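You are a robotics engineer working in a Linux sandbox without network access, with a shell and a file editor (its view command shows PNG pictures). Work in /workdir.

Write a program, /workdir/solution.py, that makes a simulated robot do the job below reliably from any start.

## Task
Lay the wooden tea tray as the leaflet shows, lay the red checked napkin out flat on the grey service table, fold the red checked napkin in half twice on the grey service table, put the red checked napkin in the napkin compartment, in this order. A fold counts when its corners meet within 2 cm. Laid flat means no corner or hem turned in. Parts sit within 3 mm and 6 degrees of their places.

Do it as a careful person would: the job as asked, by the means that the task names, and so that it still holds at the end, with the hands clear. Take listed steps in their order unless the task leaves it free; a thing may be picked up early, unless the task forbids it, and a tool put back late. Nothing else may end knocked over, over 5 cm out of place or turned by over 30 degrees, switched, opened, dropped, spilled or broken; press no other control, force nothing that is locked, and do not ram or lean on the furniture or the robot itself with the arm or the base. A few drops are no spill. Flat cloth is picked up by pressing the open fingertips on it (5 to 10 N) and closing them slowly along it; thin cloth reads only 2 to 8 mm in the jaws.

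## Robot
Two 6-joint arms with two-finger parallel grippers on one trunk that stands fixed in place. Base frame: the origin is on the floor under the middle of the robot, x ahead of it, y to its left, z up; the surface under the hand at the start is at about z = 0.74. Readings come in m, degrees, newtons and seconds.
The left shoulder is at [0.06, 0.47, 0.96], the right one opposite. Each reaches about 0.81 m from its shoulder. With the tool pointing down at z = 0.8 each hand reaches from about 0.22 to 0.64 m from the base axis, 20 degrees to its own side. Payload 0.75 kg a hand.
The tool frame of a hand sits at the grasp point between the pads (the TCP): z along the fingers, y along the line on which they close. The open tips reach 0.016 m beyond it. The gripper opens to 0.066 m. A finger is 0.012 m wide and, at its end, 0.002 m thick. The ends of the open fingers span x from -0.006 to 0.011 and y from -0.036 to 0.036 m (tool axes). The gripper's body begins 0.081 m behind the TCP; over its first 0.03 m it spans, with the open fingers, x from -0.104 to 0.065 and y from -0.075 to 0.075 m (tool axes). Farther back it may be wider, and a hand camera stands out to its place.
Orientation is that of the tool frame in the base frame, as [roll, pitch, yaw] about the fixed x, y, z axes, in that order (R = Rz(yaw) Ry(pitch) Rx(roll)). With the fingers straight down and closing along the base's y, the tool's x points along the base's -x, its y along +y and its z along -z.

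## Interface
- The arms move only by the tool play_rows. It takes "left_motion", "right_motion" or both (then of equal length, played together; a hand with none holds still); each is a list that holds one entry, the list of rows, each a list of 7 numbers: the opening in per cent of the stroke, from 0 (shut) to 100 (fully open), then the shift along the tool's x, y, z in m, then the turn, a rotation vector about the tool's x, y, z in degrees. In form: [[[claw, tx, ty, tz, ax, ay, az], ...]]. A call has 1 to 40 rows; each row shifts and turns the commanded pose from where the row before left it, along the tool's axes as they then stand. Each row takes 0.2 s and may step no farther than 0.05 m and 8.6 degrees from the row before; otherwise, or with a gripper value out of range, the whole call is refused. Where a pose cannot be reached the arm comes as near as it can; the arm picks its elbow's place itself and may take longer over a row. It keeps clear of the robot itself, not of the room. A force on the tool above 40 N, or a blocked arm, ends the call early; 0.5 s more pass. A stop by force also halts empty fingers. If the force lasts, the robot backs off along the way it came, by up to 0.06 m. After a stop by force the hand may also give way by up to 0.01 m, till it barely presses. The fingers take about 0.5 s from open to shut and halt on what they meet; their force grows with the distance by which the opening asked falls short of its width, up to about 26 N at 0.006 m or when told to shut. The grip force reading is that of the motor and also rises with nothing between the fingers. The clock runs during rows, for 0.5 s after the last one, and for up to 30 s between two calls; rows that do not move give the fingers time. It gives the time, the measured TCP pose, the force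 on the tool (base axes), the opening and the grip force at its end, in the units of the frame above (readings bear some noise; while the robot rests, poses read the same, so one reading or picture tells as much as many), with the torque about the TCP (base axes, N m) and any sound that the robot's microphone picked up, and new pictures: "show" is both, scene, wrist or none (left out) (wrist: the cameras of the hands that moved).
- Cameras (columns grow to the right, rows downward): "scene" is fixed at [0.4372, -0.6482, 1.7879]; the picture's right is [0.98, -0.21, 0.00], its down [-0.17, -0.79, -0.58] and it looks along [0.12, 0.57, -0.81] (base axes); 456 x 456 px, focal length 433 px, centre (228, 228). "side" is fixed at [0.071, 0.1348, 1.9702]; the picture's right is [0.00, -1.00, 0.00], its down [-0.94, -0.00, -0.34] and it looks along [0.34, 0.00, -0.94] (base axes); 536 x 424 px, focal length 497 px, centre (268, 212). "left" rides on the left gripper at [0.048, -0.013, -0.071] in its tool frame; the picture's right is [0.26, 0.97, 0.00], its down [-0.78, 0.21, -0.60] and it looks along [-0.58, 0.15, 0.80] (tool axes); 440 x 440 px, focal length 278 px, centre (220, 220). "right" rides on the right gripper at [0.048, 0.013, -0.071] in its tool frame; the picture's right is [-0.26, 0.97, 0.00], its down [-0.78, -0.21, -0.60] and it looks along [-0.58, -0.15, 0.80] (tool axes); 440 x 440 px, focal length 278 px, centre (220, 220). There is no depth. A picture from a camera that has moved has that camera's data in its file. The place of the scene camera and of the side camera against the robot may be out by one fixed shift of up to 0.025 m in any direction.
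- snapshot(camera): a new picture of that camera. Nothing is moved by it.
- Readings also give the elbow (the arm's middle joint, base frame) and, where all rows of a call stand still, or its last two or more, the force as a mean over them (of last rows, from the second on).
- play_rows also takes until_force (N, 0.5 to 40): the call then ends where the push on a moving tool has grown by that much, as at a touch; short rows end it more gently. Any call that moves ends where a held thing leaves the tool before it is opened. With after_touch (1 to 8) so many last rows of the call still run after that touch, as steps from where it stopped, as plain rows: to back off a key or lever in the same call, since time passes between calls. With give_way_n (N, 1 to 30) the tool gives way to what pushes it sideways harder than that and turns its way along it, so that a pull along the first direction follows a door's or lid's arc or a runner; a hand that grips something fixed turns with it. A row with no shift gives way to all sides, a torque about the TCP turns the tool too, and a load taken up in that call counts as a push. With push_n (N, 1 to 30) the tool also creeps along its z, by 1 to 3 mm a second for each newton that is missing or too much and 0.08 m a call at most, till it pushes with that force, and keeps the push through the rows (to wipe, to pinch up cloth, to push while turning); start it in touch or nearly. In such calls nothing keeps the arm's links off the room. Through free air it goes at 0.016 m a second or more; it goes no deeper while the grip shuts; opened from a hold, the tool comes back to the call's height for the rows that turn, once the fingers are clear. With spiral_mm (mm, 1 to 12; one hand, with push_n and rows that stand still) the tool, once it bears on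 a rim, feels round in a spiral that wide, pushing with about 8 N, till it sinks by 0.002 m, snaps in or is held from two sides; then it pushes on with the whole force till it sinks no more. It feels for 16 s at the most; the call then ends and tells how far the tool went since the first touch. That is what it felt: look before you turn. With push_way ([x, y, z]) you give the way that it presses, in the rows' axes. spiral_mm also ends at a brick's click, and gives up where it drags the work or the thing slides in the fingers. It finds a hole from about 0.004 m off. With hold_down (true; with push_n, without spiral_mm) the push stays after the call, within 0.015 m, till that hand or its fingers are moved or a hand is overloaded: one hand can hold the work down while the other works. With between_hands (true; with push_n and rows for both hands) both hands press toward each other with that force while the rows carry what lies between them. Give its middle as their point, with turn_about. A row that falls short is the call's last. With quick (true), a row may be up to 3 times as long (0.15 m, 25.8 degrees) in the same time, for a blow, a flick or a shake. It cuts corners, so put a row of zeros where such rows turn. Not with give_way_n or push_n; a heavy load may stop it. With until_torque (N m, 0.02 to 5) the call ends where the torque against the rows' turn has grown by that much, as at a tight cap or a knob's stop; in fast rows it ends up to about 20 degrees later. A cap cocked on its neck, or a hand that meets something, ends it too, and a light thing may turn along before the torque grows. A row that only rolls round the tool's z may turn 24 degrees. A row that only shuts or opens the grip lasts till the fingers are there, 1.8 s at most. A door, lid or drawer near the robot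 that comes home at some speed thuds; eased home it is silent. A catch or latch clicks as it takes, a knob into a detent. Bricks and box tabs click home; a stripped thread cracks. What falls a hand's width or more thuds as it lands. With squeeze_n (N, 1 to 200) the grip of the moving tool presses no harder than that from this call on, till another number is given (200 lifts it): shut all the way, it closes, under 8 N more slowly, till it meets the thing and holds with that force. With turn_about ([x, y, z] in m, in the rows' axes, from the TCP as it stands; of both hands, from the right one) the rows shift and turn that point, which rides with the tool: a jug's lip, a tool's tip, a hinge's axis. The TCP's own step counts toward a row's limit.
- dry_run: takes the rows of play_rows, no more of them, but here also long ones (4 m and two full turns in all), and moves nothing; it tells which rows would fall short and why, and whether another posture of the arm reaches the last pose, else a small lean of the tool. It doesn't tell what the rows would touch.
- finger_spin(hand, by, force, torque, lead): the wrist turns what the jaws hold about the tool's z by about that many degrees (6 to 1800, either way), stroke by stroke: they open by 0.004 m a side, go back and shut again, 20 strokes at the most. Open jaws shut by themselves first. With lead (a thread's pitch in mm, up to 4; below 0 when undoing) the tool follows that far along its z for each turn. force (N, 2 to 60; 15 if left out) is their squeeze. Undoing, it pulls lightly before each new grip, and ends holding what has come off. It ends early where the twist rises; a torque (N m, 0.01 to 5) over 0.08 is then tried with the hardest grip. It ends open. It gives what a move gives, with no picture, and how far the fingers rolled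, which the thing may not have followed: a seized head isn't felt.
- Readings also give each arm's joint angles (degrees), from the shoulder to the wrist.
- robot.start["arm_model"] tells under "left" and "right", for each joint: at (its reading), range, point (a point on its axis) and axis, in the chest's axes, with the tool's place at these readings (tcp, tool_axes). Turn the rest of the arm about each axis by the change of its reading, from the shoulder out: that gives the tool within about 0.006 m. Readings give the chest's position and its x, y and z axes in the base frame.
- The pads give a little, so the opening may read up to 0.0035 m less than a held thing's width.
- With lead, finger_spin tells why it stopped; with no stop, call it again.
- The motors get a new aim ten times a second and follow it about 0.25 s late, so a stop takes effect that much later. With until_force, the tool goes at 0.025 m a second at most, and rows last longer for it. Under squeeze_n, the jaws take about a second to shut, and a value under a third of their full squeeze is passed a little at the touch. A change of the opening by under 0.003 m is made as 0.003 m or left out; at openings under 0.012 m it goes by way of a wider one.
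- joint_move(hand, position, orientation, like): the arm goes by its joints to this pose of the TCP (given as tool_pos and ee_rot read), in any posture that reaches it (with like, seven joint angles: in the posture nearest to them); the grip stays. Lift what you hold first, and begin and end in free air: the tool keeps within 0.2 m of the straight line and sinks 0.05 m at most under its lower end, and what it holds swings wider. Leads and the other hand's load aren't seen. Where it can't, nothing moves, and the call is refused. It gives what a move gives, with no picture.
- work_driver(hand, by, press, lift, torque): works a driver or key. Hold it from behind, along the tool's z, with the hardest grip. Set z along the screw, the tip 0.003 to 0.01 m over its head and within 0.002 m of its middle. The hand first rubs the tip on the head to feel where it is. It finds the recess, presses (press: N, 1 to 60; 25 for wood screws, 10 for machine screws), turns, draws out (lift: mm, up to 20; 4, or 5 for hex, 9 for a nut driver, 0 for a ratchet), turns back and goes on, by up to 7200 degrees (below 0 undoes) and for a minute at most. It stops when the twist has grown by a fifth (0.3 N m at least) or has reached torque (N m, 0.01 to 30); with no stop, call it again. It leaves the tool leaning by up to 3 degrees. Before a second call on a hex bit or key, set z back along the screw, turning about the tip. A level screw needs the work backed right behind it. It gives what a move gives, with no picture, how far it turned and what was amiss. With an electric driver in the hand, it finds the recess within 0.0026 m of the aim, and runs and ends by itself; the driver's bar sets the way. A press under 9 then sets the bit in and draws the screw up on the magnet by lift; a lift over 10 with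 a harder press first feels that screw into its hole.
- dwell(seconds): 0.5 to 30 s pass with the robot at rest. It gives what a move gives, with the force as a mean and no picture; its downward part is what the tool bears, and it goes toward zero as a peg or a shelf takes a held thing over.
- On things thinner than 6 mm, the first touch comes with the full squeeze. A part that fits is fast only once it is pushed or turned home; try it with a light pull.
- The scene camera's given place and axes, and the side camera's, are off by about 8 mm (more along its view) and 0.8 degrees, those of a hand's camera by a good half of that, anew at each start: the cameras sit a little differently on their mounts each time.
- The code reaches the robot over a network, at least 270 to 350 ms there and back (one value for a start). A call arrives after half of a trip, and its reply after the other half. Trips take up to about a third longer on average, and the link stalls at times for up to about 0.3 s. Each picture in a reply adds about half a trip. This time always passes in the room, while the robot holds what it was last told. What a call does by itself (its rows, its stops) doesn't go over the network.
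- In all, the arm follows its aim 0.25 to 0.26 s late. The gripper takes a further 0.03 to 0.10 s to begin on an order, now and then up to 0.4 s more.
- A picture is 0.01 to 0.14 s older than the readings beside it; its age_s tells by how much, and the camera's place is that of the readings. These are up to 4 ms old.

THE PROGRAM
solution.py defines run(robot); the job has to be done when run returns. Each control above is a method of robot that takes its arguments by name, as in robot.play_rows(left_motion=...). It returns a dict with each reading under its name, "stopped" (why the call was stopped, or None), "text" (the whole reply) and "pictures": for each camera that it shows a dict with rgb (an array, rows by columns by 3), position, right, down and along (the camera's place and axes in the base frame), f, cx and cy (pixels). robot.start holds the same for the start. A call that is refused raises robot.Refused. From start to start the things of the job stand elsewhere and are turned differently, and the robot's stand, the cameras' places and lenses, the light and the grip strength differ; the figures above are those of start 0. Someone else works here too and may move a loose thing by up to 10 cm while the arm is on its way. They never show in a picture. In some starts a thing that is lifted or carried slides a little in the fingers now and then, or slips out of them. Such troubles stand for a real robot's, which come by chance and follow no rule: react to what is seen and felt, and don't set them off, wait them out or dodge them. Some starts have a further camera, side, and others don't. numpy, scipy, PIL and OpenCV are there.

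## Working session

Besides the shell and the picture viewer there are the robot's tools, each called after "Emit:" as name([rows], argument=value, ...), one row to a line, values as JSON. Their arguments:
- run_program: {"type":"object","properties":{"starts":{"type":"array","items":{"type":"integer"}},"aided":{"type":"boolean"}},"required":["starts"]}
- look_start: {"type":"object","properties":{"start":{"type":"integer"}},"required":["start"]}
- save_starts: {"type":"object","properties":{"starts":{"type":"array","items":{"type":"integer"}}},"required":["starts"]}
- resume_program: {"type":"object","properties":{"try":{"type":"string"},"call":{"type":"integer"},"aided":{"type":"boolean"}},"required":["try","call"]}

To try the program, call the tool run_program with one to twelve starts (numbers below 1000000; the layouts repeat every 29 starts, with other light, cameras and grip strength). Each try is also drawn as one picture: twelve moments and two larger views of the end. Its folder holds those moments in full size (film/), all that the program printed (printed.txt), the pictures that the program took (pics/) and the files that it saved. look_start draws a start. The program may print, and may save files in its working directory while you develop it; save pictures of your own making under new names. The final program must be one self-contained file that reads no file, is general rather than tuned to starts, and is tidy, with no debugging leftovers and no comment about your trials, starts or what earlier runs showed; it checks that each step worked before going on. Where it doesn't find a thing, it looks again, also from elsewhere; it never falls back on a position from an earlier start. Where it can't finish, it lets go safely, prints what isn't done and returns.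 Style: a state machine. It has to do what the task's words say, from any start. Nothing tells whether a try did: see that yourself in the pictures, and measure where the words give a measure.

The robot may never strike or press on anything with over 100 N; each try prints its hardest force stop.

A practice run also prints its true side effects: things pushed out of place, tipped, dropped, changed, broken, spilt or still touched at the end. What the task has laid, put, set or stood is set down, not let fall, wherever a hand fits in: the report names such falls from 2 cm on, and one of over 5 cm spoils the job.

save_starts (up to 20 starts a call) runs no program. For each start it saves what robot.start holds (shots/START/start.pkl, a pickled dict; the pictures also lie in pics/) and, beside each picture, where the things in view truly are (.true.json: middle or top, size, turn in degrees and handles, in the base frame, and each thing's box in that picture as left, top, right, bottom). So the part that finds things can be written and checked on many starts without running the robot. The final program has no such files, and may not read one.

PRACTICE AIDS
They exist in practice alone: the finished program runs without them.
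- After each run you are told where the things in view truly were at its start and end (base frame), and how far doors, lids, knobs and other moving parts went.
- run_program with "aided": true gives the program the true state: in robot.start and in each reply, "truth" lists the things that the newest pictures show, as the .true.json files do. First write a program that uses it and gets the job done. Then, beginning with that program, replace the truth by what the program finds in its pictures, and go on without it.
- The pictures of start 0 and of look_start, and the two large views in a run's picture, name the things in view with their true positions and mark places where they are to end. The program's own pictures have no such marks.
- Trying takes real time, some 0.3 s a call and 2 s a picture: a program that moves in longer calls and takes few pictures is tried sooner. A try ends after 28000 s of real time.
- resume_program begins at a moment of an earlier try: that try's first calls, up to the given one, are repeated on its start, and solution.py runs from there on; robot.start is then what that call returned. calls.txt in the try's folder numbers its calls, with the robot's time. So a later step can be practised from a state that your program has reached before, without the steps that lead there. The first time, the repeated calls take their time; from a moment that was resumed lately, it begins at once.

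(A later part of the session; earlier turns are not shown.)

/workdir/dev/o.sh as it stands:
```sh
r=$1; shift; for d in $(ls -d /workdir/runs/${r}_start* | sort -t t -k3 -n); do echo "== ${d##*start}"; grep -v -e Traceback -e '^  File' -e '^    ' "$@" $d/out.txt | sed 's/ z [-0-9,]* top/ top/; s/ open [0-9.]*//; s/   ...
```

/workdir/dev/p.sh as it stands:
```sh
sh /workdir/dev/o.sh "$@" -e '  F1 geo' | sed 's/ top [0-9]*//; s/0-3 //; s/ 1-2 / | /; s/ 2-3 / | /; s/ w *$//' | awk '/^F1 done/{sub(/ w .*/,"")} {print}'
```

Emit:
run_program(starts=[8,9,15,17,21,25,37,38,44,46,50,54], aided=true)

```text
start 8: the program ran to its end; ended at 126 s after 56 calls; force stops 0; side effects: none; picture: runs/029_start8/film.png
truly, at the start (base frame, m): small steel teapot middle [0.56, 0.443, 0.78], turned 32.0 degrees; tea infuser middle [0.292, 0.388, 0.764], turned -69.0 degrees; teapot lid middle [0.387, 0.442, 0.755], turned -68.0 degrees; clay cup middle [0.42, 0.318, 0.771], turned -158.0 degrees; red checked napkin middle [0.433, 0.08, 0.741], its own corners [[0.254, 0.235, 0.741], [0.279, -0.087, 0.741], [0.601, -0.069, 0.744], [0.576, 0.253, 0.741]], 100% lying open; grey service table top [0.52, 0.04, 0.74], turned -90.0 degrees; napkin compartment top [0.319, -0.305, 0.746], turned -90.0 degrees; wooden tea tray middle [0.388, -0.305, 0.753], turned -90.0 degrees
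truly, at the end (base frame, m): small steel teapot middle [0.56, 0.443, 0.78], turned 32.0 degrees; tea infuser middle [0.292, 0.388, 0.764], turned -69.0 degrees; teapot lid middle [0.387, 0.442, 0.755], turned -68.0 degrees; clay cup middle [0.42, 0.318, 0.771], turned -158.0 degrees; red checked napkin middle [0.318, -0.305, 0.749], its own corners [[0.388, -0.215, 0.747], [0.402, -0.241, 0.747], [0.4, -0.224, 0.747], [0.379, -0.23, 0.748]], 27% lying open; grey service table top [0.52, 0.04, 0.74], turned -90.0 degrees; napkin compartment top [0.319, -0.305, 0.746], turned -90.0 degrees; wooden tea tray middle [0.388, -0.305, 0.753], turned -90.0 degrees
  in box 0,1 t 268 | real 452

start 9: the program ran to its end; ended at 122 s after 50 calls; force stops 0; side effects: none; picture: runs/029_start9/film.png
truly, at the start (base frame, m): small steel teapot middle [0.533, 0.534, 0.78], turned -125.0 degrees; tea infuser middle [0.425, 0.307, 0.764], turned 35.0 degrees; teapot lid middle [0.285, 0.337, 0.755], turned 0.0 degrees; clay cup middle [0.36, 0.516, 0.771], turned 153.0 degrees; red checked napkin middle [0.439, 0.065, 0.74], its own corners [[0.236, 0.186, 0.741], [0.317, -0.126, 0.741], [0.631, -0.052, 0.741], [0.55, 0.261, 0.741]], 100% lying open; grey service table top [0.57, 0.09, 0.74], turned -90.0 degrees; napkin compartment top [0.369, -0.255, 0.746], turned -90.0 degrees; wooden tea tray middle [0.438, -0.255, 0.753], turned -90.0 degrees
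truly, at the end (base frame, m): small steel teapot middle [0.533, 0.534, 0.78], turned -125.0 degrees; tea infuser middle [0.425, 0.307, 0.764], turned 35.0 degrees; teapot lid middle [0.285, 0.337, 0.755], turned 0.0 degrees; clay cup middle [0.36, 0.516, 0.771], turned 153.0 degrees; red checked napkin middle [0.365, -0.246, 0.749], its own corners [[0.454, -0.171, 0.747], [0.443, -0.184, 0.75], [0.443, -0.173, 0.749], [0.444, -0.171, 0.748]], 26% lying open; grey service table top [0.57, 0.09, 0.74], turned -90.0 degrees; napkin compartment top [0.369, -0.255, 0.746], turned -90.0 degrees; wooden tea tray middle [0.438, -0.255, 0.753], turned -90.0 degrees
  in box -3,8 t 268 | real 441

start 15: the program ran to its end; ended at 129 s after 59 calls; force stops 0; side effects: none; picture: runs/029_start15/film.png
truly, at the start (base frame, m): small steel teapot middle [0.591, 0.38, 0.78], turned -140.0 degrees; tea infuser middle [0.345, 0.328, 0.764], turned -103.0 degrees; teapot lid middle [0.457, 0.404, 0.755], turned -177.0 degrees; clay cup middle [0.439, 0.546, 0.771], turned 44.0 degrees; red checked napkin middle [0.467, 0.069, 0.74], its own corners [[0.267, 0.196, 0.741], [0.339, -0.119, 0.741], [0.655, -0.053, 0.746], [0.583, 0.262, 0.741]], 100% lying open; grey service table top [0.57, 0.09, 0.74], turned -90.0 degrees; napkin compartment top [0.369, -0.255, 0.746], turned -90.0 degrees; wooden tea tray middle [0.438, -0.255, 0.753], turned -90.0 degrees
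truly, at the end (base frame, m): small steel teapot middle [0.591, 0.38, 0.78], turned -140.0 degrees; tea infuser middle [0.345, 0.328, 0.764], turned -103.0 degrees; teapot lid middle [0.457, 0.404, 0.755], turned -177.0 degrees; clay cup middle [0.439, 0.546, 0.771], turned 44.0 degrees; red checked napkin middle [0.37, -0.256, 0.75], its own corners [[0.447, -0.186, 0.747], [0.465, -0.198, 0.747], [0.464, -0.19, 0.747], [0.436, -0.187, 0.748]], 28% lying open; grey service table top [0.57, 0.09, 0.74], turned -90.0 degrees; napkin compartment top [0.369, -0.255, 0.746], turned -90.0 degrees; wooden tea tray middle [0.438, -0.255, 0.753], turned -90.0 degrees; tea tray leaflet middle [0.745, -0.227, 0.873], turned -87.0 degrees
  in box 2,1 t 268 | real 477

start 17: the program ran to its end; ended at 120 s after 49 calls; force stops 0; side effects: none; picture: runs/029_start17/film.png
truly, at the start (base frame, m): small steel teapot middle [0.604, 0.325, 0.78], turned -82.0 degrees; tea infuser middle [0.387, 0.353, 0.764], turned -89.0 degrees; teapot lid middle [0.368, 0.518, 0.755], turned 15.0 degrees; clay cup middle [0.497, 0.596, 0.771], turned 27.0 degrees; red checked napkin middle [0.412, 0.103, 0.74], its own corners [[0.209, 0.225, 0.74], [0.289, -0.088, 0.741], [0.604, -0.014, 0.741], [0.523, 0.299, 0.741]], 100% lying open; grey service table top [0.57, 0.09, 0.74], turned -90.0 degrees; napkin compartment top [0.369, -0.255, 0.746], turned -90.0 degrees; wooden tea tray middle [0.438, -0.255, 0.753], turned -90.0 degrees
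truly, at the end (base frame, m): small steel teapot middle [0.604, 0.325, 0.78], turned -82.0 degrees; tea infuser middle [0.387, 0.353, 0.764], turned -89.0 degrees; teapot lid middle [0.368, 0.518, 0.755], turned 15.0 degrees; clay cup middle [0.497, 0.596, 0.771], turned 27.0 degrees; red checked napkin middle [0.372, -0.262, 0.75], its own corners [[0.45, -0.206, 0.747], [0.463, -0.199, 0.754], [0.468, -0.198, 0.757], [0.439, -0.192, 0.747]], 28% lying open; grey service table top [0.57, 0.09, 0.74], turned -90.0 degrees; napkin compartment top [0.369, -0.255, 0.746], turned -90.0 degrees; wooden tea tray middle [0.438, -0.255, 0.753], turned -90.0 degrees
  in box 2,-8 t 268 | real 402

start 21: the program ran to its end; ended at 123 s after 50 calls; force stops 0; side effects: none; picture: runs/029_start21/film.png
truly, at the start (base frame, m): small steel teapot middle [0.552, 0.508, 0.78], turned -7.0 degrees; tea infuser middle [0.471, 0.34, 0.764], turned 47.0 degrees; teapot lid middle [0.632, 0.29, 0.755], turned 68.0 degrees; clay cup middle [0.289, 0.48, 0.771], turned 123.0 degrees; red checked napkin middle [0.453, 0.127, 0.74], its own corners [[0.279, 0.287, 0.741], [0.294, -0.035, 0.741], [0.617, -0.027, 0.741], [0.602, 0.296, 0.741]], 100% lying open; grey service table top [0.57, 0.09, 0.74], turned -90.0 degrees; napkin compartment top [0.369, -0.255, 0.746], turned -90.0 degrees; wooden tea tray middle [0.438, -0.255, 0.753], turned -90.0 degrees
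truly, at the end (base frame, m): small steel teapot middle [0.552, 0.508, 0.78], turned -7.0 degrees; tea infuser middle [0.471, 0.34, 0.764], turned 47.0 degrees; teapot lid middle [0.632, 0.29, 0.755], turned 68.0 degrees; clay cup middle [0.289, 0.48, 0.771], turned 123.0 degrees; red checked napkin middle [0.366, -0.255, 0.75], its own corners [[0.455, -0.186, 0.747], [0.445, -0.181, 0.749], [0.441, -0.183, 0.749], [0.444, -0.183, 0.748]], 27% lying open; grey service table top [0.57, 0.09, 0.74], turned -90.0 degrees; napkin compartment top [0.369, -0.255, 0.746], turned -90.0 degrees; wooden tea tray middle [0.438, -0.255, 0.753], turned -90.0 degrees
  in box -4,2 t 268 | real 437

start 25: the program ran to its end; ended at 126 s after 50 calls; force stops 0; side effects: none; picture: runs/029_start25/film.png
truly, at the start (base frame, m): small steel teapot middle [0.621, 0.435, 0.78], turned 65.0 degrees; tea infuser middle [0.486, 0.322, 0.764], turned 172.0 degrees; teapot lid middle [0.316, 0.312, 0.755], turned 99.0 degrees; clay cup middle [0.493, 0.578, 0.771], turned -99.0 degrees; red checked napkin middle [0.468, 0.088, 0.74], its own corners [[0.337, 0.285, 0.741], [0.276, -0.033, 0.741], [0.592, -0.1, 0.741], [0.653, 0.217, 0.741]], 100% lying open; grey service table top [0.57, 0.09, 0.74], turned -90.0 degrees; napkin compartment top [0.369, -0.255, 0.746], turned -90.0 degrees; wooden tea tray middle [0.438, -0.255, 0.753], turned -90.0 degrees
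truly, at the end (base frame, m): small steel teapot middle [0.621, 0.435, 0.78], turned 65.0 degrees; tea infuser middle [0.486, 0.322, 0.764], turned 172.0 degrees; teapot lid middle [0.316, 0.312, 0.755], turned 99.0 degrees; clay cup middle [0.493, 0.578, 0.771], turned -99.0 degrees; red checked napkin middle [0.358, -0.26, 0.749], its own corners [[0.421, -0.173, 0.747], [0.437, -0.187, 0.747], [0.434, -0.173, 0.747], [0.405, -0.174, 0.748]], 27% lying open; grey service table top [0.57, 0.09, 0.74], turned -90.0 degrees; napkin compartment top [0.369, -0.255, 0.746], turned -90.0 degrees; wooden tea tray middle [0.438, -0.255, 0.753], turned -90.0 degrees
  in box -10,-1 t 268 | real 454

start 37: the program ran to its end; ended at 126 s after 49 calls; force stops 0; side effects: none; picture: runs/029_start37/film.png
truly, at the start (base frame, m): small steel teapot middle [0.56, 0.443, 0.78], turned 32.0 degrees; tea infuser middle [0.292, 0.388, 0.764], turned -69.0 degrees; teapot lid middle [0.387, 0.442, 0.755], turned -68.0 degrees; clay cup middle [0.42, 0.318, 0.771], turned -158.0 degrees; red checked napkin middle [0.433, 0.08, 0.741], its own corners [[0.254, 0.235, 0.741], [0.279, -0.087, 0.741], [0.601, -0.069, 0.744], [0.576, 0.253, 0.741]], 100% lying open; grey service table top [0.52, 0.04, 0.74], turned -90.0 degrees; napkin compartment top [0.319, -0.305, 0.746], turned -90.0 degrees; wooden tea tray middle [0.388, -0.305, 0.753], turned -90.0 degrees
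truly, at the end (base frame, m): small steel teapot middle [0.56, 0.443, 0.78], turned 32.0 degrees; tea infuser middle [0.292, 0.388, 0.764], turned -69.0 degrees; teapot lid middle [0.387, 0.442, 0.755], turned -68.0 degrees; clay cup middle [0.42, 0.318, 0.771], turned -158.0 degrees; red checked napkin middle [0.315, -0.301, 0.752], its own corners [[0.407, -0.241, 0.747], [0.386, -0.223, 0.749], [0.383, -0.222, 0.747], [0.394, -0.227, 0.747]], 27% lying open; grey service table top [0.52, 0.04, 0.74], turned -90.0 degrees; napkin compartment top [0.319, -0.305, 0.746], turned -90.0 degrees; wooden tea tray middle [0.388, -0.305, 0.753], turned -90.0 degrees
  in box -4,4 t 268 | real 497

start 38: the program ran to its end; ended at 141 s after 57 calls; force stops 0; side effects: none; picture: runs/029_start38/film.png
truly, at the start (base frame, m): small steel teapot middle [0.533, 0.534, 0.78], turned -125.0 degrees; tea infuser middle [0.425, 0.307, 0.764], turned 35.0 degrees; teapot lid middle [0.285, 0.337, 0.755], turned 0.0 degrees; clay cup middle [0.36, 0.516, 0.771], turned 153.0 degrees; red checked napkin middle [0.439, 0.065, 0.74], its own corners [[0.236, 0.186, 0.741], [0.317, -0.126, 0.741], [0.631, -0.052, 0.741], [0.55, 0.261, 0.741]], 100% lying open; grey service table top [0.57, 0.09, 0.74], turned -90.0 degrees; napkin compartment top [0.369, -0.255, 0.746], turned -90.0 degrees; wooden tea tray middle [0.438, -0.255, 0.753], turned -90.0 degrees
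truly, at the end (base frame, m): small steel teapot middle [0.533, 0.534, 0.78], turned -125.0 degrees; tea infuser middle [0.425, 0.307, 0.764], turned 35.0 degrees; teapot lid middle [0.285, 0.337, 0.755], turned 0.0 degrees; clay cup middle [0.36, 0.516, 0.771], turned 153.0 degrees; red checked napkin middle [0.375, -0.252, 0.75], its own corners [[0.457, -0.18, 0.747], [0.463, -0.197, 0.748], [0.462, -0.172, 0.747], [0.441, -0.18, 0.748]], 27% lying open; grey service table top [0.57, 0.09, 0.74], turned -90.0 degrees; napkin compartment top [0.369, -0.255, 0.746], turned -90.0 degrees; wooden tea tray middle [0.438, -0.255, 0.753], turned -90.0 degrees
  in box 5,3 t 268 | real 537

start 44: the program ran to its end; ended at 139 s after 58 calls; force stops 0; side effects: none; picture: runs/029_start44/film.png
truly, at the start (base frame, m): small steel teapot middle [0.591, 0.38, 0.78], turned -140.0 degrees; tea infuser middle [0.345, 0.328, 0.764], turned -103.0 degrees; teapot lid middle [0.457, 0.404, 0.755], turned -177.0 degrees; clay cup middle [0.439, 0.546, 0.771], turned 44.0 degrees; red checked napkin middle [0.467, 0.069, 0.74], its own corners [[0.267, 0.196, 0.741], [0.339, -0.119, 0.741], [0.655, -0.053, 0.746], [0.583, 0.262, 0.741]], 100% lying open; grey service table top [0.57, 0.09, 0.74], turned -90.0 degrees; napkin compartment top [0.369, -0.255, 0.746], turned -90.0 degrees; wooden tea tray middle [0.438, -0.255, 0.753], turned -90.0 degrees
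truly, at the end (base frame, m): small steel teapot middle [0.591, 0.38, 0.78], turned -140.0 degrees; tea infuser middle [0.345, 0.328, 0.764], turned -103.0 degrees; teapot lid middle [0.457, 0.404, 0.755], turned -177.0 degrees; clay cup middle [0.439, 0.546, 0.771], turned 44.0 degrees; red checked napkin middle [0.373, -0.258, 0.751], its own corners [[0.455, -0.196, 0.747], [0.468, -0.215, 0.766], [0.468, -0.207, 0.756], [0.446, -0.195, 0.748]], 27% lying open; grey service table top [0.57, 0.09, 0.74], turned -90.0 degrees; napkin compartment top [0.369, -0.255, 0.746], turned -90.0 degrees; wooden tea tray middle [0.438, -0.255, 0.753], turned -90.0 degrees; tea tray leaflet middle [0.745, -0.227, 0.873], turned -87.0 degrees
  in box 4,-1 t 268 | real 517

start 46: the program ran to its end; ended at 130 s after 50 calls; force stops 0; side effects: none; picture: runs/029_start46/film.png
truly, at the start (base frame, m): small steel teapot middle [0.604, 0.325, 0.78], turned -82.0 degrees; tea infuser middle [0.387, 0.353, 0.764], turned -89.0 degrees; teapot lid middle [0.368, 0.518, 0.755], turned 15.0 degrees; clay cup middle [0.497, 0.596, 0.771], turned 27.0 degrees; red checked napkin middle [0.412, 0.103, 0.74], its own corners [[0.209, 0.225, 0.74], [0.289, -0.088, 0.741], [0.604, -0.014, 0.741], [0.523, 0.299, 0.741]], 100% lying open; grey service table top [0.57, 0.09, 0.74], turned -90.0 degrees; napkin compartment top [0.369, -0.255, 0.746], turned -90.0 degrees; wooden tea tray middle [0.438, -0.255, 0.753], turned -90.0 degrees
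truly, at the end (base frame, m): small steel teapot middle [0.604, 0.325, 0.78], turned -82.0 degrees; tea infuser middle [0.387, 0.353, 0.764], turned -89.0 degrees; teapot lid middle [0.368, 0.518, 0.755], turned 15.0 degrees; clay cup middle [0.497, 0.596, 0.771], turned 27.0 degrees; red checked napkin middle [0.357, -0.252, 0.752], its own corners [[0.448, -0.198, 0.747], [0.416, -0.161, 0.748], [0.417, -0.164, 0.747], [0.427, -0.172, 0.747]], 27% lying open; grey service table top [0.57, 0.09, 0.74], turned -90.0 degrees; napkin compartment top [0.369, -0.255, 0.746], turned -90.0 degrees; wooden tea tray middle [0.438, -0.255, 0.753], turned -90.0 degrees
  in box -14,1 t 268 | real 442

start 50: the program ran to its end; ended at 64 s after 26 calls; force stops 0; side effects: bt napkin is still touched; picture: runs/029_start50/film.png
truly, at the start (base frame, m): small steel teapot middle [0.552, 0.508, 0.78], turned -7.0 degrees; tea infuser middle [0.471, 0.34, 0.764], turned 47.0 degrees; teapot lid middle [0.632, 0.29, 0.755], turned 68.0 degrees; clay cup middle [0.289, 0.48, 0.771], turned 123.0 degrees; red checked napkin middle [0.453, 0.127, 0.74], its own corners [[0.279, 0.287, 0.741], [0.294, -0.035, 0.741], [0.617, -0.027, 0.741], [0.602, 0.296, 0.741]], 100% lying open; grey service table top [0.57, 0.09, 0.74], turned -90.0 degrees; napkin compartment top [0.369, -0.255, 0.746], turned -90.0 degrees; wooden tea tray middle [0.438, -0.255, 0.753], turned -90.0 degrees; tea tray leaflet middle [0.768, 0.002, 0.873], turned -86.0 degrees
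truly, at the end (base frame, m): small steel teapot middle [0.552, 0.508, 0.78], turned -7.0 degrees; tea infuser middle [0.471, 0.34, 0.764], turned 47.0 degrees; teapot lid middle [0.632, 0.29, 0.755], turned 68.0 degrees; clay cup middle [0.289, 0.48, 0.771], turned 123.0 degrees; red checked napkin middle [0.39, 0.072, 0.746], its own corners [[0.355, 0.242, 0.741], [0.312, -0.074, 0.741], [0.308, -0.07, 0.741], [0.357, 0.233, 0.741]], 45% lying open; grey service table top [0.57, 0.09, 0.74], turned -90.0 degrees; napkin compartment top [0.369, -0.255, 0.746], turned -90.0 degrees; wooden tea tray middle [0.438, -0.255, 0.753], turned -90.0 degrees; tea tray leaflet middle [0.768, 0.002, 0.873], turned -86.0 degrees
Traceback (most recent call last):
  File "/workdir/dev/harness.py", line 27, in run
    try: fn(r)
         ~~^^^
  File "solution.py", line 10, in run
    end=s.fold2(s.pinch2(.05,.01,-.0025,bias=(bias,-.001)),180,(.32 if tight else .335,.07),'B',roll,.006)
                ~~~~~~~~^^^^^^^^^^^^^^^^^^^^^^^^^^^^^^^^^^
  File "/workdir/dev/xu.py", line 32, in pinch2
    if min(rig[h].opening for h in HANDS)<.0007: raise Trouble('no pinch')
                                                 ^^^^^^^^^^^^^^^^^^^^^^^^^
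lib.Trouble: no pinch
lib.Trouble: no pinch | real 224

start 54: the program ran to its end; ended at 141 s after 61 calls; force stops 0; side effects: none; picture: runs/029_start54/film.png
truly, at the start (base frame, m): small steel teapot middle [0.621, 0.435, 0.78], turned 65.0 degrees; tea infuser middle [0.486, 0.322, 0.764], turned 172.0 degrees; teapot lid middle [0.316, 0.312, 0.755], turned 99.0 degrees; clay cup middle [0.493, 0.578, 0.771], turned -99.0 degrees; red checked napkin middle [0.468, 0.088, 0.74], its own corners [[0.337, 0.285, 0.741], [0.276, -0.033, 0.741], [0.592, -0.1, 0.741], [0.653, 0.217, 0.741]], 100% lying open; grey service table top [0.57, 0.09, 0.74], turned -90.0 degrees; napkin compartment top [0.369, -0.255, 0.746], turned -90.0 degrees; wooden tea tray middle [0.438, -0.255, 0.753], turned -90.0 degrees
truly, at the end (base frame, m): small steel teapot middle [0.621, 0.435, 0.78], turned 65.0 degrees; tea infuser middle [0.486, 0.322, 0.764], turned 172.0 degrees; teapot lid middle [0.316, 0.312, 0.755], turned 99.0 degrees; clay cup middle [0.493, 0.578, 0.771], turned -99.0 degrees; red checked napkin middle [0.379, -0.252, 0.749], its own corners [[0.461, -0.191, 0.747], [0.473, -0.209, 0.77], [0.47, -0.198, 0.769], [0.457, -0.189, 0.747]], 28% lying open; grey service table top [0.57, 0.09, 0.74], turned -90.0 degrees; napkin compartment top [0.369, -0.255, 0.746], turned -90.0 degrees; wooden tea tray middle [0.438, -0.255, 0.753], turned -90.0 degrees
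  in box 11,7 t 268 | real 486
```

```bash
cd /workdir; sh dev/p.sh 029
```

```text
== 8
bias 0 spread 0.04 pin 0.034
F1 done -4,8 | -3,7
 F2 strip 16 land 1,0 seen 6,0 along 3,0 shut 2,0 w 43 44 len 146
hang -11,-4 | -2,9 | 24,-14 max 36 Z 11,20,10,23 w 39 34
 ! F2 42 ["right handan: row 4 (row 4: the arm would meet the robot's body; short by 0"]
F2 done 9,-9 | -7,1 | 17,-17 max 24 Z 1,2,1,1
C lift 8,-9 | -14,4 | 16,-17 max 23 Z 1,2,1,2 w 32
C low 15,-8 | -18,0 | 5,-21 max 31 Z 7,7,7,8 w 29
C done 15,-9 | -17,-2 | 6,-21 max 30 Z 7,7,7,8
 in box 0,1 t 268
== 9
bias 0.003 spread 0.04 pin 0.034
F1 done -5,6 | -1,7
 F2 strip 16 land 0,1 seen 4,1 along 0,0 shut -1,2 w 20 36 len 141
hang 0,-6 | 0,1 | 21,1 max 24 Z 6,13,7,7 w 20 32
F2 done -7,-13 | -4,1 | 2,-4 max 15 Z 1,4,3,2
C lift -7,-13 | -8,2 | 2,-4 max 15 Z 1,4,2,1 w 72
C low 1,-10 | -16,1 | -3,1 max 24 Z 7,10,9,8 w 24
C done 0,-10 | -11,0 | -2,1 max 17 Z 7,10,9,8
 in box -3,8 t 268
== 15
bias 0.006 spread 0.04 pin 0.034
F1 done -5,7 | -1,7
 F2 strip 14 land -2,1 seen 7,-2 along 1,2 shut -2,1 w 22 35 len 144
hang 0,-3 | 8,-9 | 14,-16 max 34 Z 8,16,6,8 w 22 32
F2 done -5,-10 | -5,-5 | 5,-29 max 34 Z 1,1,1,1
C lift -6,-10 | -7,-3 | -1,-29 max 33 Z 1,1,1,1 w 32
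C low 1,-10 | -11,0 | -6,-27 max 32 Z 7,7,7,8 w 29
C done 1,-11 | -8,-1 | -3,-28 max 31 Z 7,7,7,8
 in box 2,1 t 268
== 17
bias 0 spread 0 pin 0.026
F1 done -4,7 | -1,7
 F2 strip 16 land 2,0 seen 2,-1 along -2,-1 shut 1,0 w 76 36 len 142
hang 0,0 | -3,13 | 38,-11 max 40 Z 16,24,15,13 w 67 25
F2 done -11,-15 | -7,11 | 7,-37 max 38 Z 1,2,1,1
C lift -11,-15 | -5,11 | 3,-37 max 37 Z 1,2,1,1 w 22
C low -14,-11 | -4,6 | -6,-29 max 31 Z 7,14,17,7 w 22
C done -14,-11 | -1,5 | -6,-29 max 31 Z 7,14,17,7
 in box 2,-8 t 268
== 21
bias 0.003 spread 0 pin 0.026
F1 done -6,4 | -1,4
 F2 strip 14 land -1,1 seen 4,-1 along 2,2 shut -3,0 w 16 43 len 143
hang -1,-3 | 4,-8 | 24,17 max 32 Z 7,15,12,9 w 16 35
F2 done -6,-15 | 0,-8 | 4,-4 max 16 Z 1,3,3,2
C lift -5,-17 | 0,-7 | 3,-4 max 18 Z 1,4,3,2 w 24
C low -3,-11 | 2,-4 | 0,3 max 14 Z 7,9,9,8 w 24
C done -3,-11 | 2,-4 | 0,3 max 14 Z 7,9,9,8
 in box -4,2 t 268
== 25
bias 0.006 spread 0 pin 0.026
F1 done -6,7 | -1,7
 F2 strip 16 land -2,1 seen 6,-1 along -1,1 shut -2,3 w 54 48 len 140
hang 2,-13 | 14,-6 | 6,-13 max 29 Z 10,20,10,10 w 48 45
F2 done -4,-16 | -6,-4 | 8,-28 max 32 Z 1,1,1,1
C lift -6,-15 | -17,0 | 2,-28 max 32 Z 1,1,1,1 w 27
C low 2,-16 | -16,-2 | 0,-29 max 35 Z 7,7,7,8 w 27
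C done 1,-16 | -14,-3 | 1,-29 max 35 Z 7,7,7,8
 in box -10,-1 t 268
== 37
bias 0 spread 0.055 pin 0.034
F1 done -5,7 | -2,6
 F2 strip 15 land 0,2 seen 2,-1 along -1,0 shut -1,4 w 51 42 len 141
hang -1,-3 | -2,-8 | 37,10 max 40 Z 8,17,9,7 w 16 38
 ! F2 37 ["right handan: row 3 (row 3: the arm would meet the robot's body; short by 0"]
F2 done -10,-15 | -5,-10 | 2,-2 max 18 Z 1,3,1,1
C lift -11,-16 | -9,-9 | 1,-1 max 19 Z 1,3,2,1 w 29
C low -13,-12 | -15,-9 | 2,11 max 28 Z 7,10,9,7 w 29
C done -14,-13 | -1,-3 | 5,11 max 31 Z 7,9,7,7
 in box -4,4 t 268
== 38
bias 0.003 spread 0.055 pin 0.034
F1 done -7,6 | -3,5
 F2 strip 14 land 0,1 seen 4,-2 along 1,2 shut -1,0 w 60 52 len 138
hang -12,-12 | -1,-2 | 14,-15 max 30 Z 10,26,10,10 w 24 22
F2 done -8,-20 | -11,-3 | 7,-22 max 25 Z 1,2,1,1
C lift -7,-20 | -19,-3 | 8,-21 max 26 Z 1,2,1,1 w 28
C low -1,-15 | -27,1 | 7,-20 max 28 Z 7,8,7,8 w 28
C done 0,-16 | -25,-1 | 8,-21 max 28 Z 7,8,7,8
 in box 5,3 t 268
== 44
bias 0.006 spread 0.055 pin 0.034
F1 done -5,6 | -3,5
 F2 strip 14 land 1,1 seen 8,-2 along 0,0 shut 0,0 w 27 32 len 142
hang 0,-1 | 4,-12 | 14,-13 max 33 Z 5,18,4,7 w 16 30
F2 done -4,-11 | -15,-10 | 6,-32 max 43 Z 1,1,1,1
C lift -3,-11 | -13,-10 | 0,-32 max 44 Z 1,1,1,1 w 24
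C low 0,-9 | -10,-4 | -11,-22 max 37 Z 7,25,19,8 w 24
C done -1,-9 | -8,0 | -12,-22 max 35 Z 7,26,16,8
 in box 4,-1 t 268
== 46
bias 0 spread 0.04 pin 0.026
F1 done -5,7 | -2,6
 F2 strip 14 land -1,1 seen 1,-1 along 0,0 shut -2,0 w 65 19 len 143
hang 1,-7 | 19,-2 | 7,21 max 41 Z 10,29,28,12 w 16 19
F2 done -20,-23 | 18,2 | -2,13 max 52 Z 1,2,1,1
C lift -20,-23 | 18,2 | -1,13 max 53 Z 1,2,1,1 w 85
C low -22,-18 | 4,2 | 6,9 max 43 Z 7,9,7,7 w 21
C done -26,-21 | 3,1 | 8,10 max 49 Z 7,8,7,7
 in box -14,1 t 268
== 50
bias 0.003 spread 0.04 pin 0.026
F1 done -5,6 | -1,6
 F2 strip 14 land -1,1 seen 4,0 along 1,0 shut -3,3 w 62 0 len 141
lib.Trouble: no pinch
== 54
bias 0.006 spread 0.04 pin 0.026
F1 done -5,6 | -1,6
 ! pinch2 11 []
 F2 strip 15 land 1,4 seen 11,4 along 1,3 shut 0,4 w 21 34 len 136
hang -1,1 | 5,1 | 13,-13 max 24 Z 11,18,10,12 w 21 29
F2 done -7,-7 | -3,2 | 3,-32 max 32 Z 1,2,1,1
C lift -5,-8 | -6,2 | 2,-31 max 31 Z 1,2,1,1 w 18
C low -1,-4 | -11,-1 | -9,-15 max 34 Z 7,29,30,7 w 21
C done -2,-4 | -11,-3 | -9,-13 max 34 Z 7,30,29,7
 in box 11,7 t 268
```

```bash
cd /workdir; ls; ls dev dev/src; wc -l dev/src/*; cat dev/xu.py; cat dev/e3.py
```

```text
dev
pics
runs
shots
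solution.py
start0
view
dev:
__pycache__
ba.pkl
ba2.py
ba_data.py
build.py
calls.py
common.py
e1.py
e2.py
e3.py
ed.py
err2.py
err_model.py
f2search.py
fingers_ba.py
fric.py
g.npy
harness.py
hover.py
jit.pkl
jit.py
kin0.py
lib.py
mk.py
mock.py
mock2.py
o.sh
old
p.sh
partdata.py
phases.py
probe_base.py
resid.py
show.py
shw.py
slack.py
slides.py
src
t_bias.py
t_cloth.py
t_held.py
t_heldpot.py
t_mesh.py
t_near.py
t_p2.py
t_part2.py
t_spot.py
t_st.py
t_stripe.py
t_yaw.py
tang.py
trace.py
tray_ba.py
xf.py
xg.py
xn.py
xo.py
xp.py
xq.py
xr.py
xs.py
xt.py
xu.py
zoom.py

dev/src:
a_base.py
b_edges.py
c_fingers.py
d_arms.py
e_tray.py
f_napkin.py
g_folding.py
h_parts.py
i_handling.py
j_tea.py
y_job.py
   99 dev/src/a_base.py
  145 dev/src/b_edges.py
   46 dev/src/c_fingers.py
  197 dev/src/d_arms.py
  113 dev/src/e_tray.py
   92 dev/src/f_napkin.py
  126 dev/src/g_folding.py
  137 dev/src/h_parts.py
  134 dev/src/i_handling.py
  254 dev/src/j_tea.py
  140 dev/src/y_job.py
 1483 total
"""napkin experiments: touchdown, re-lift by the spine, low drag"""
from xs import *
PROF={'A':(((.215,.158),(.17,.138),(.13,.118),(.085,.08),(.035,.035),(0,.012)),.02),
      'B':(((.232,.156),(.19,.146),(.15,.132),(.11,.105),(.07,.07),(.035,.038),(0,.012)),.045),
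      'C':(((.232,.156),(.19,.146),(.15,.132),(.11,.105),(.07,.07),(.035,.038),(0,.012)),.02)}
class X5(X4):
    def lay2(s,end,way,kind,roll,tag):
        prof,step=PROF[kind]; sg=np.sign(np.cross(heading(end.bearing),-UP)@-way); n=len(prof)
        K=[{h:s.rolled(replace(end,centre=end.centre-d*way),h,z,sg*r*min(1,.5+i/8)) for h,r in zip(HANDS,roll)} for i,(d,z) in enumerate(prof)]
        s.run([{h:K[0][h].raised(.012) for h in HANDS},K[0]],tag,step=.025,rest=2); s.say('hang',end.bearing)
        s.run(K[1:],tag,step=step,rest=1); P=K[-1]
        s.release(P,way); s.run([{'left':P['left'].shifted(np.array([0.03,.12,.2])),'right':viewpoint(s.rig['right'],at_height(end.centre-.09*way,TABLE_Z),.24,0,0)}],tag+' off',step=.045,opening=FULL_OPENING,rest=1,show=True)
        s.say(tag+' done',end.bearing,None)
    def pinch2(s,w,far,heel,push=6,bias=(0,0),slow=8):
        rig=s.rig; C=s.C() if not MOCK else np.array([[.295,.22,.74],[.295,-.10,.74],[.295,-.10,.74],[.295,.22,.74]])
        A,B=C[[0,3]].mean(0),C[[1,2]].mean(0); n=unit(level(A-B)); e=np.cross(n,UP); mid=(A+B)/2
        span=s.leaning(Span(None,0,0,(0,20),(True,False)).through(mid+.15*e,mid+.0*e))
        s.run([{'left':span.pose('left',.16).shifted(np.array([.02,.08,0])),'right':span.pose('right',.16).shifted(np.array([0,-.06,0]))}],'pinch2',opening=w,step=.04)
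        E=s.aim(span,w,dict(left=(.012,.026),right=(.011,.02)),dict(left=(n,0),right=(n,1))); strip=E['right'][1]
        span=s.leaning(span.through(E['left'][0]-far*e+bias[0]*n,E['right'][0]+(strip+heel)*e+bias[1]*n))
        G={h:span.upright(h) for h in HANDS}; pressed,log=s.land(G,w,push,n,.002); along=[(rig[h].pose(toe(G[h].R))-span.end(h))@e for h in HANDS]
        off=[s.seen('left',G['left'],-e,(.006,.02),n),s.seen('right',G['right'],e,(.011-heel,.02-heel),n)]
        s.close(G,pressed,dict(left=0,right=0)); ws=[round(rig[h].opening*1e4) for h in HANDS]
        for k in range(0):
            empty=[h for h in HANDS if rig[h].opening<.0012]
            if not empty: break
            rig.follow({h:[G[h].raised(.02)] for h in empty},step=.01); rig.grip(empty,w+.006,2)
            pressed,_=s.land({h:G[h].shifted(.002*e) for h in empty},w+.006,push+2,n,1); s.close(empty,pressed,dict(left=0,right=0)); ws+=[round(rig[h].opening*1e4) for h in empty]
        new=span.through(*[rig[h].pose(toe(G[h].R)) for h in HANDS]); sh=[(new.end(h)-span.end(h))@n for h in HANDS]; span=new
        s.run([span.poses(.03)],'pinch2',opening=0,step=.01)
        print('  F2 strip',mm([strip]),'land',log[-1],'seen',mm(off),'along',mm(along),'shut',mm(sh),'w',*ws,'len',mm([span.length]))
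        if min(rig[h].opening for h in HANDS)<.0007: raise Trouble('no pinch')
        return span
    def fold2(s,span,head,end_at,kind,roll,tension=0):
        way=heading(head); end=replace(span,centre=np.array([*end_at,0]),bearing=head-90,length=span.length+tension); top=end.centre-.225*way
        s.run([span.poses(.18)]+[replace(span,centre=span.centre+f*(level(top-span.centre)),bearing=span.bearing+f*(end.bearing-span.bearing),length=span.length+f*tension).poses(.18) for f in(.25,.5,.75)],'F2 up',step=.025)
        s.lay2(end,way,kind,roll,'F2'); return end
    def again(s,end,kind,roll,pin=.024,out=.009,push=6):
        rig=s.rig; v=heading(end.bearing-90); w=pin+out; s.r.tag='again'
        span=replace(end,centre=end.centre-.012*v,length=end.length-.008,leans=(end.leans[0]+2,end.leans[1]+2)); s.run([span.poses(.13),span.poses(.06)],'again',opening=FULL_OPENING,rest=1,show=True); E=[]
        for h in HANDS:
            p=span.end(h)+.03*v
            try: reach=Cloth([rig.views[h]],p,.1,TABLE_Z+.006).edge(p,-v,.008)[0]
            except Trouble: reach=.042; print('  hidden',h)
            E.append(p-reach*v+(pin-w/2)*v if not MOCK else span.end(h))
        span=span.through(*E); G={h:span.upright(h,.002).turned(turn(-np.degrees(.002/w)*np.cross(UP,v)),span.end(h)) for h in HANDS}
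        s.run([{h:G[h].raised(.03) for h in HANDS}],'again',opening=w)
        pressed,log=s.land(G,w,push,v,1); s.close(G,pressed,dict(left=0,right=0),{h:v for h in HANDS})
        span=span.through(*[rig[h].pose(toe(G[h].R)) for h in HANDS]); s.run([replace(span,centre=span.centre-.006*v).poses(.03)],'again',opening=0,step=.01)
        print('  again at',*[mm([(e-end.centre)@v]) for e in E],'w',*[round(rig[h].opening*1e4) for h in HANDS])
        if min(rig[h].opening for h in HANDS)<.0007: raise Trouble('no pinch')
        new=replace(span,centre=end.centre,bearing=end.bearing); s.relift(new,-v); s.lay2(new,-v,kind,roll,'F3'); return new
    def carry(s,cl,head,pin,low,drop=.002,push=7,z=.045,out=.009,trail=.11,step=.025,spread=0):
        rig=s.rig; h='right'; s.r.tag='take'; box=s.tray(COMPARTMENT)
        n=-heading(head); c=at_height(cl.centre+.07*n,TABLE_Z); f=wrap(head+90)
        try: reach=Cloth([rig.views[h]],c,.16,TABLE_Z+.006).edge(c,-n,.015)[0]
        except Trouble: reach=.085; print('  spine hidden')
        edge=c-n*reach
        w=pin+out; inner=at_height(edge+pin*n,TABLE_Z+.003); make=lambda l:standing_on(inner-w/2*n,facing(f,l)).turned(turn(-np.degrees(drop/w)*np.cross(UP,n)),inner)
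        l=next((l for l in sorted(range(-44,45,2),key=abs) if all(fine(h,P) for P in(make(l),make(l).raised(.04),make(l).shifted(.02*n)))),None)
        if l is None: raise Trouble('no reach for take')
        G=make(l); rig.travel(h,G.raised(.05),opening=w,rest=1); pressed,log=s.land({h:G},w,push,n,1); s.close([h],pressed,{h:0},{h:n}); w0=rig[h].opening
        p=at_height(rig[h].pose(TIP),TABLE_Z); one=lambda q,z,t,l=0:{h:tilted(h,at_height(q,TABLE_Z+z),facing(t+90,l))}
        s.run([one(p-.008*n,min(low,.03),head,l)],'take',opening=0,step=.008,rest=1); s.say('C lift',head-90)
        if rig[h].opening<.0007: raise Trouble('no hold')
        E=box-(.092-pin)*Y-.008*EX; p=p-.008*n; K=[]; t=head; zl=min(low,.03)
        for q,zz in((box+.2*Y-.008*EX,low),(box+.155*Y-.008*EX,z),(box+.07*Y-.008*EX,z),(box-.0*Y-.008*EX,min(z-.005,low+.012)),(E,.018)):
            m=int(norm(level(q-p))/.02)+1; d=level(q-p)/m; z0=zl
            for i in range(m):
                t+=np.degrees(np.sin(np.radians(bearing(d)-t))*norm(d)/trail); p=p+d; l*=.8; zl=z0+(zz-z0)*(i+1)/m; K.append(one(p,zl,t,l))
            if len(K)==m: first=m; t1=t
        s.run(K[:first],'carry',step=step); s.run(K[first:],'carry',step=step,rest=1)
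        P=K[-1][h]; s.say('C low',180)
        if spread:
            G=standing_on(at_height(P(TIP),TABLE_Z+.009),facing(t+90,0)); rig.go(h,G.raised(-.003),step=.005,rest=1); pressed={'push_n':3,'push_way':(-G.R[2]).tolist()}
            rig.grip([h],0,2,**pressed); d=rig[h].pose.R.T@(-Y); ws=np.r_[0,np.linspace(.014,spread,5)]
            rig.play({h:[[100*b/FULL_OPENING,*(0*d*(b-a)/2),0,0,0] for a,b in zip(ws,ws[1:])]},**pressed); s.run([{h:G.raised(u)} for u in(.03,.12)],'carry',step=.012)
        else: rig.grip([h],.022,2); s.run([{h:P.shifted(-pin*.7*Y).raised(u)} for u in(.022,.12)],'carry',step=.012)
        s.r.tag='C done'; rig.travel(h,viewpoint(rig[h],box,.28,0,0),opening=FULL_OPENING,rest=1,show=True); s.say('C done',180,None); print('  in box',mm((s.N()['centre']-box)[:2]),'t %.0f'%t)
from xu import X5,start_no,MOCK
STARTS=[8,9,15,17,21,25,37,38,44,46,50,54]
def run(robot):
    s=X5(robot); s.calib(); k=STARTS.index(start_no())
    bias=(0,.003,.006)[k%3]; spread=(.04,0,.055,.04)[k//3]; pin=(.034,.026,.034,.026)[k//3]; tight=s.tray.p[0]<.41; roll=(5,30)
    print('bias',bias,'spread',spread,'pin',pin)
    s.fold1(max(.44,s.edge+.18),.06,shift=-.0005)
    end=s.fold2(s.pinch2(.05,.01,-.0025,bias=(bias,-.001)),180,(.32 if tight else .335,.07),'B',roll,.006)
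    s.rig.park('left'); s.rig.views['right']=s.rig.look('right')
    s.carry(end,180,pin,.015,spread=spread)
```

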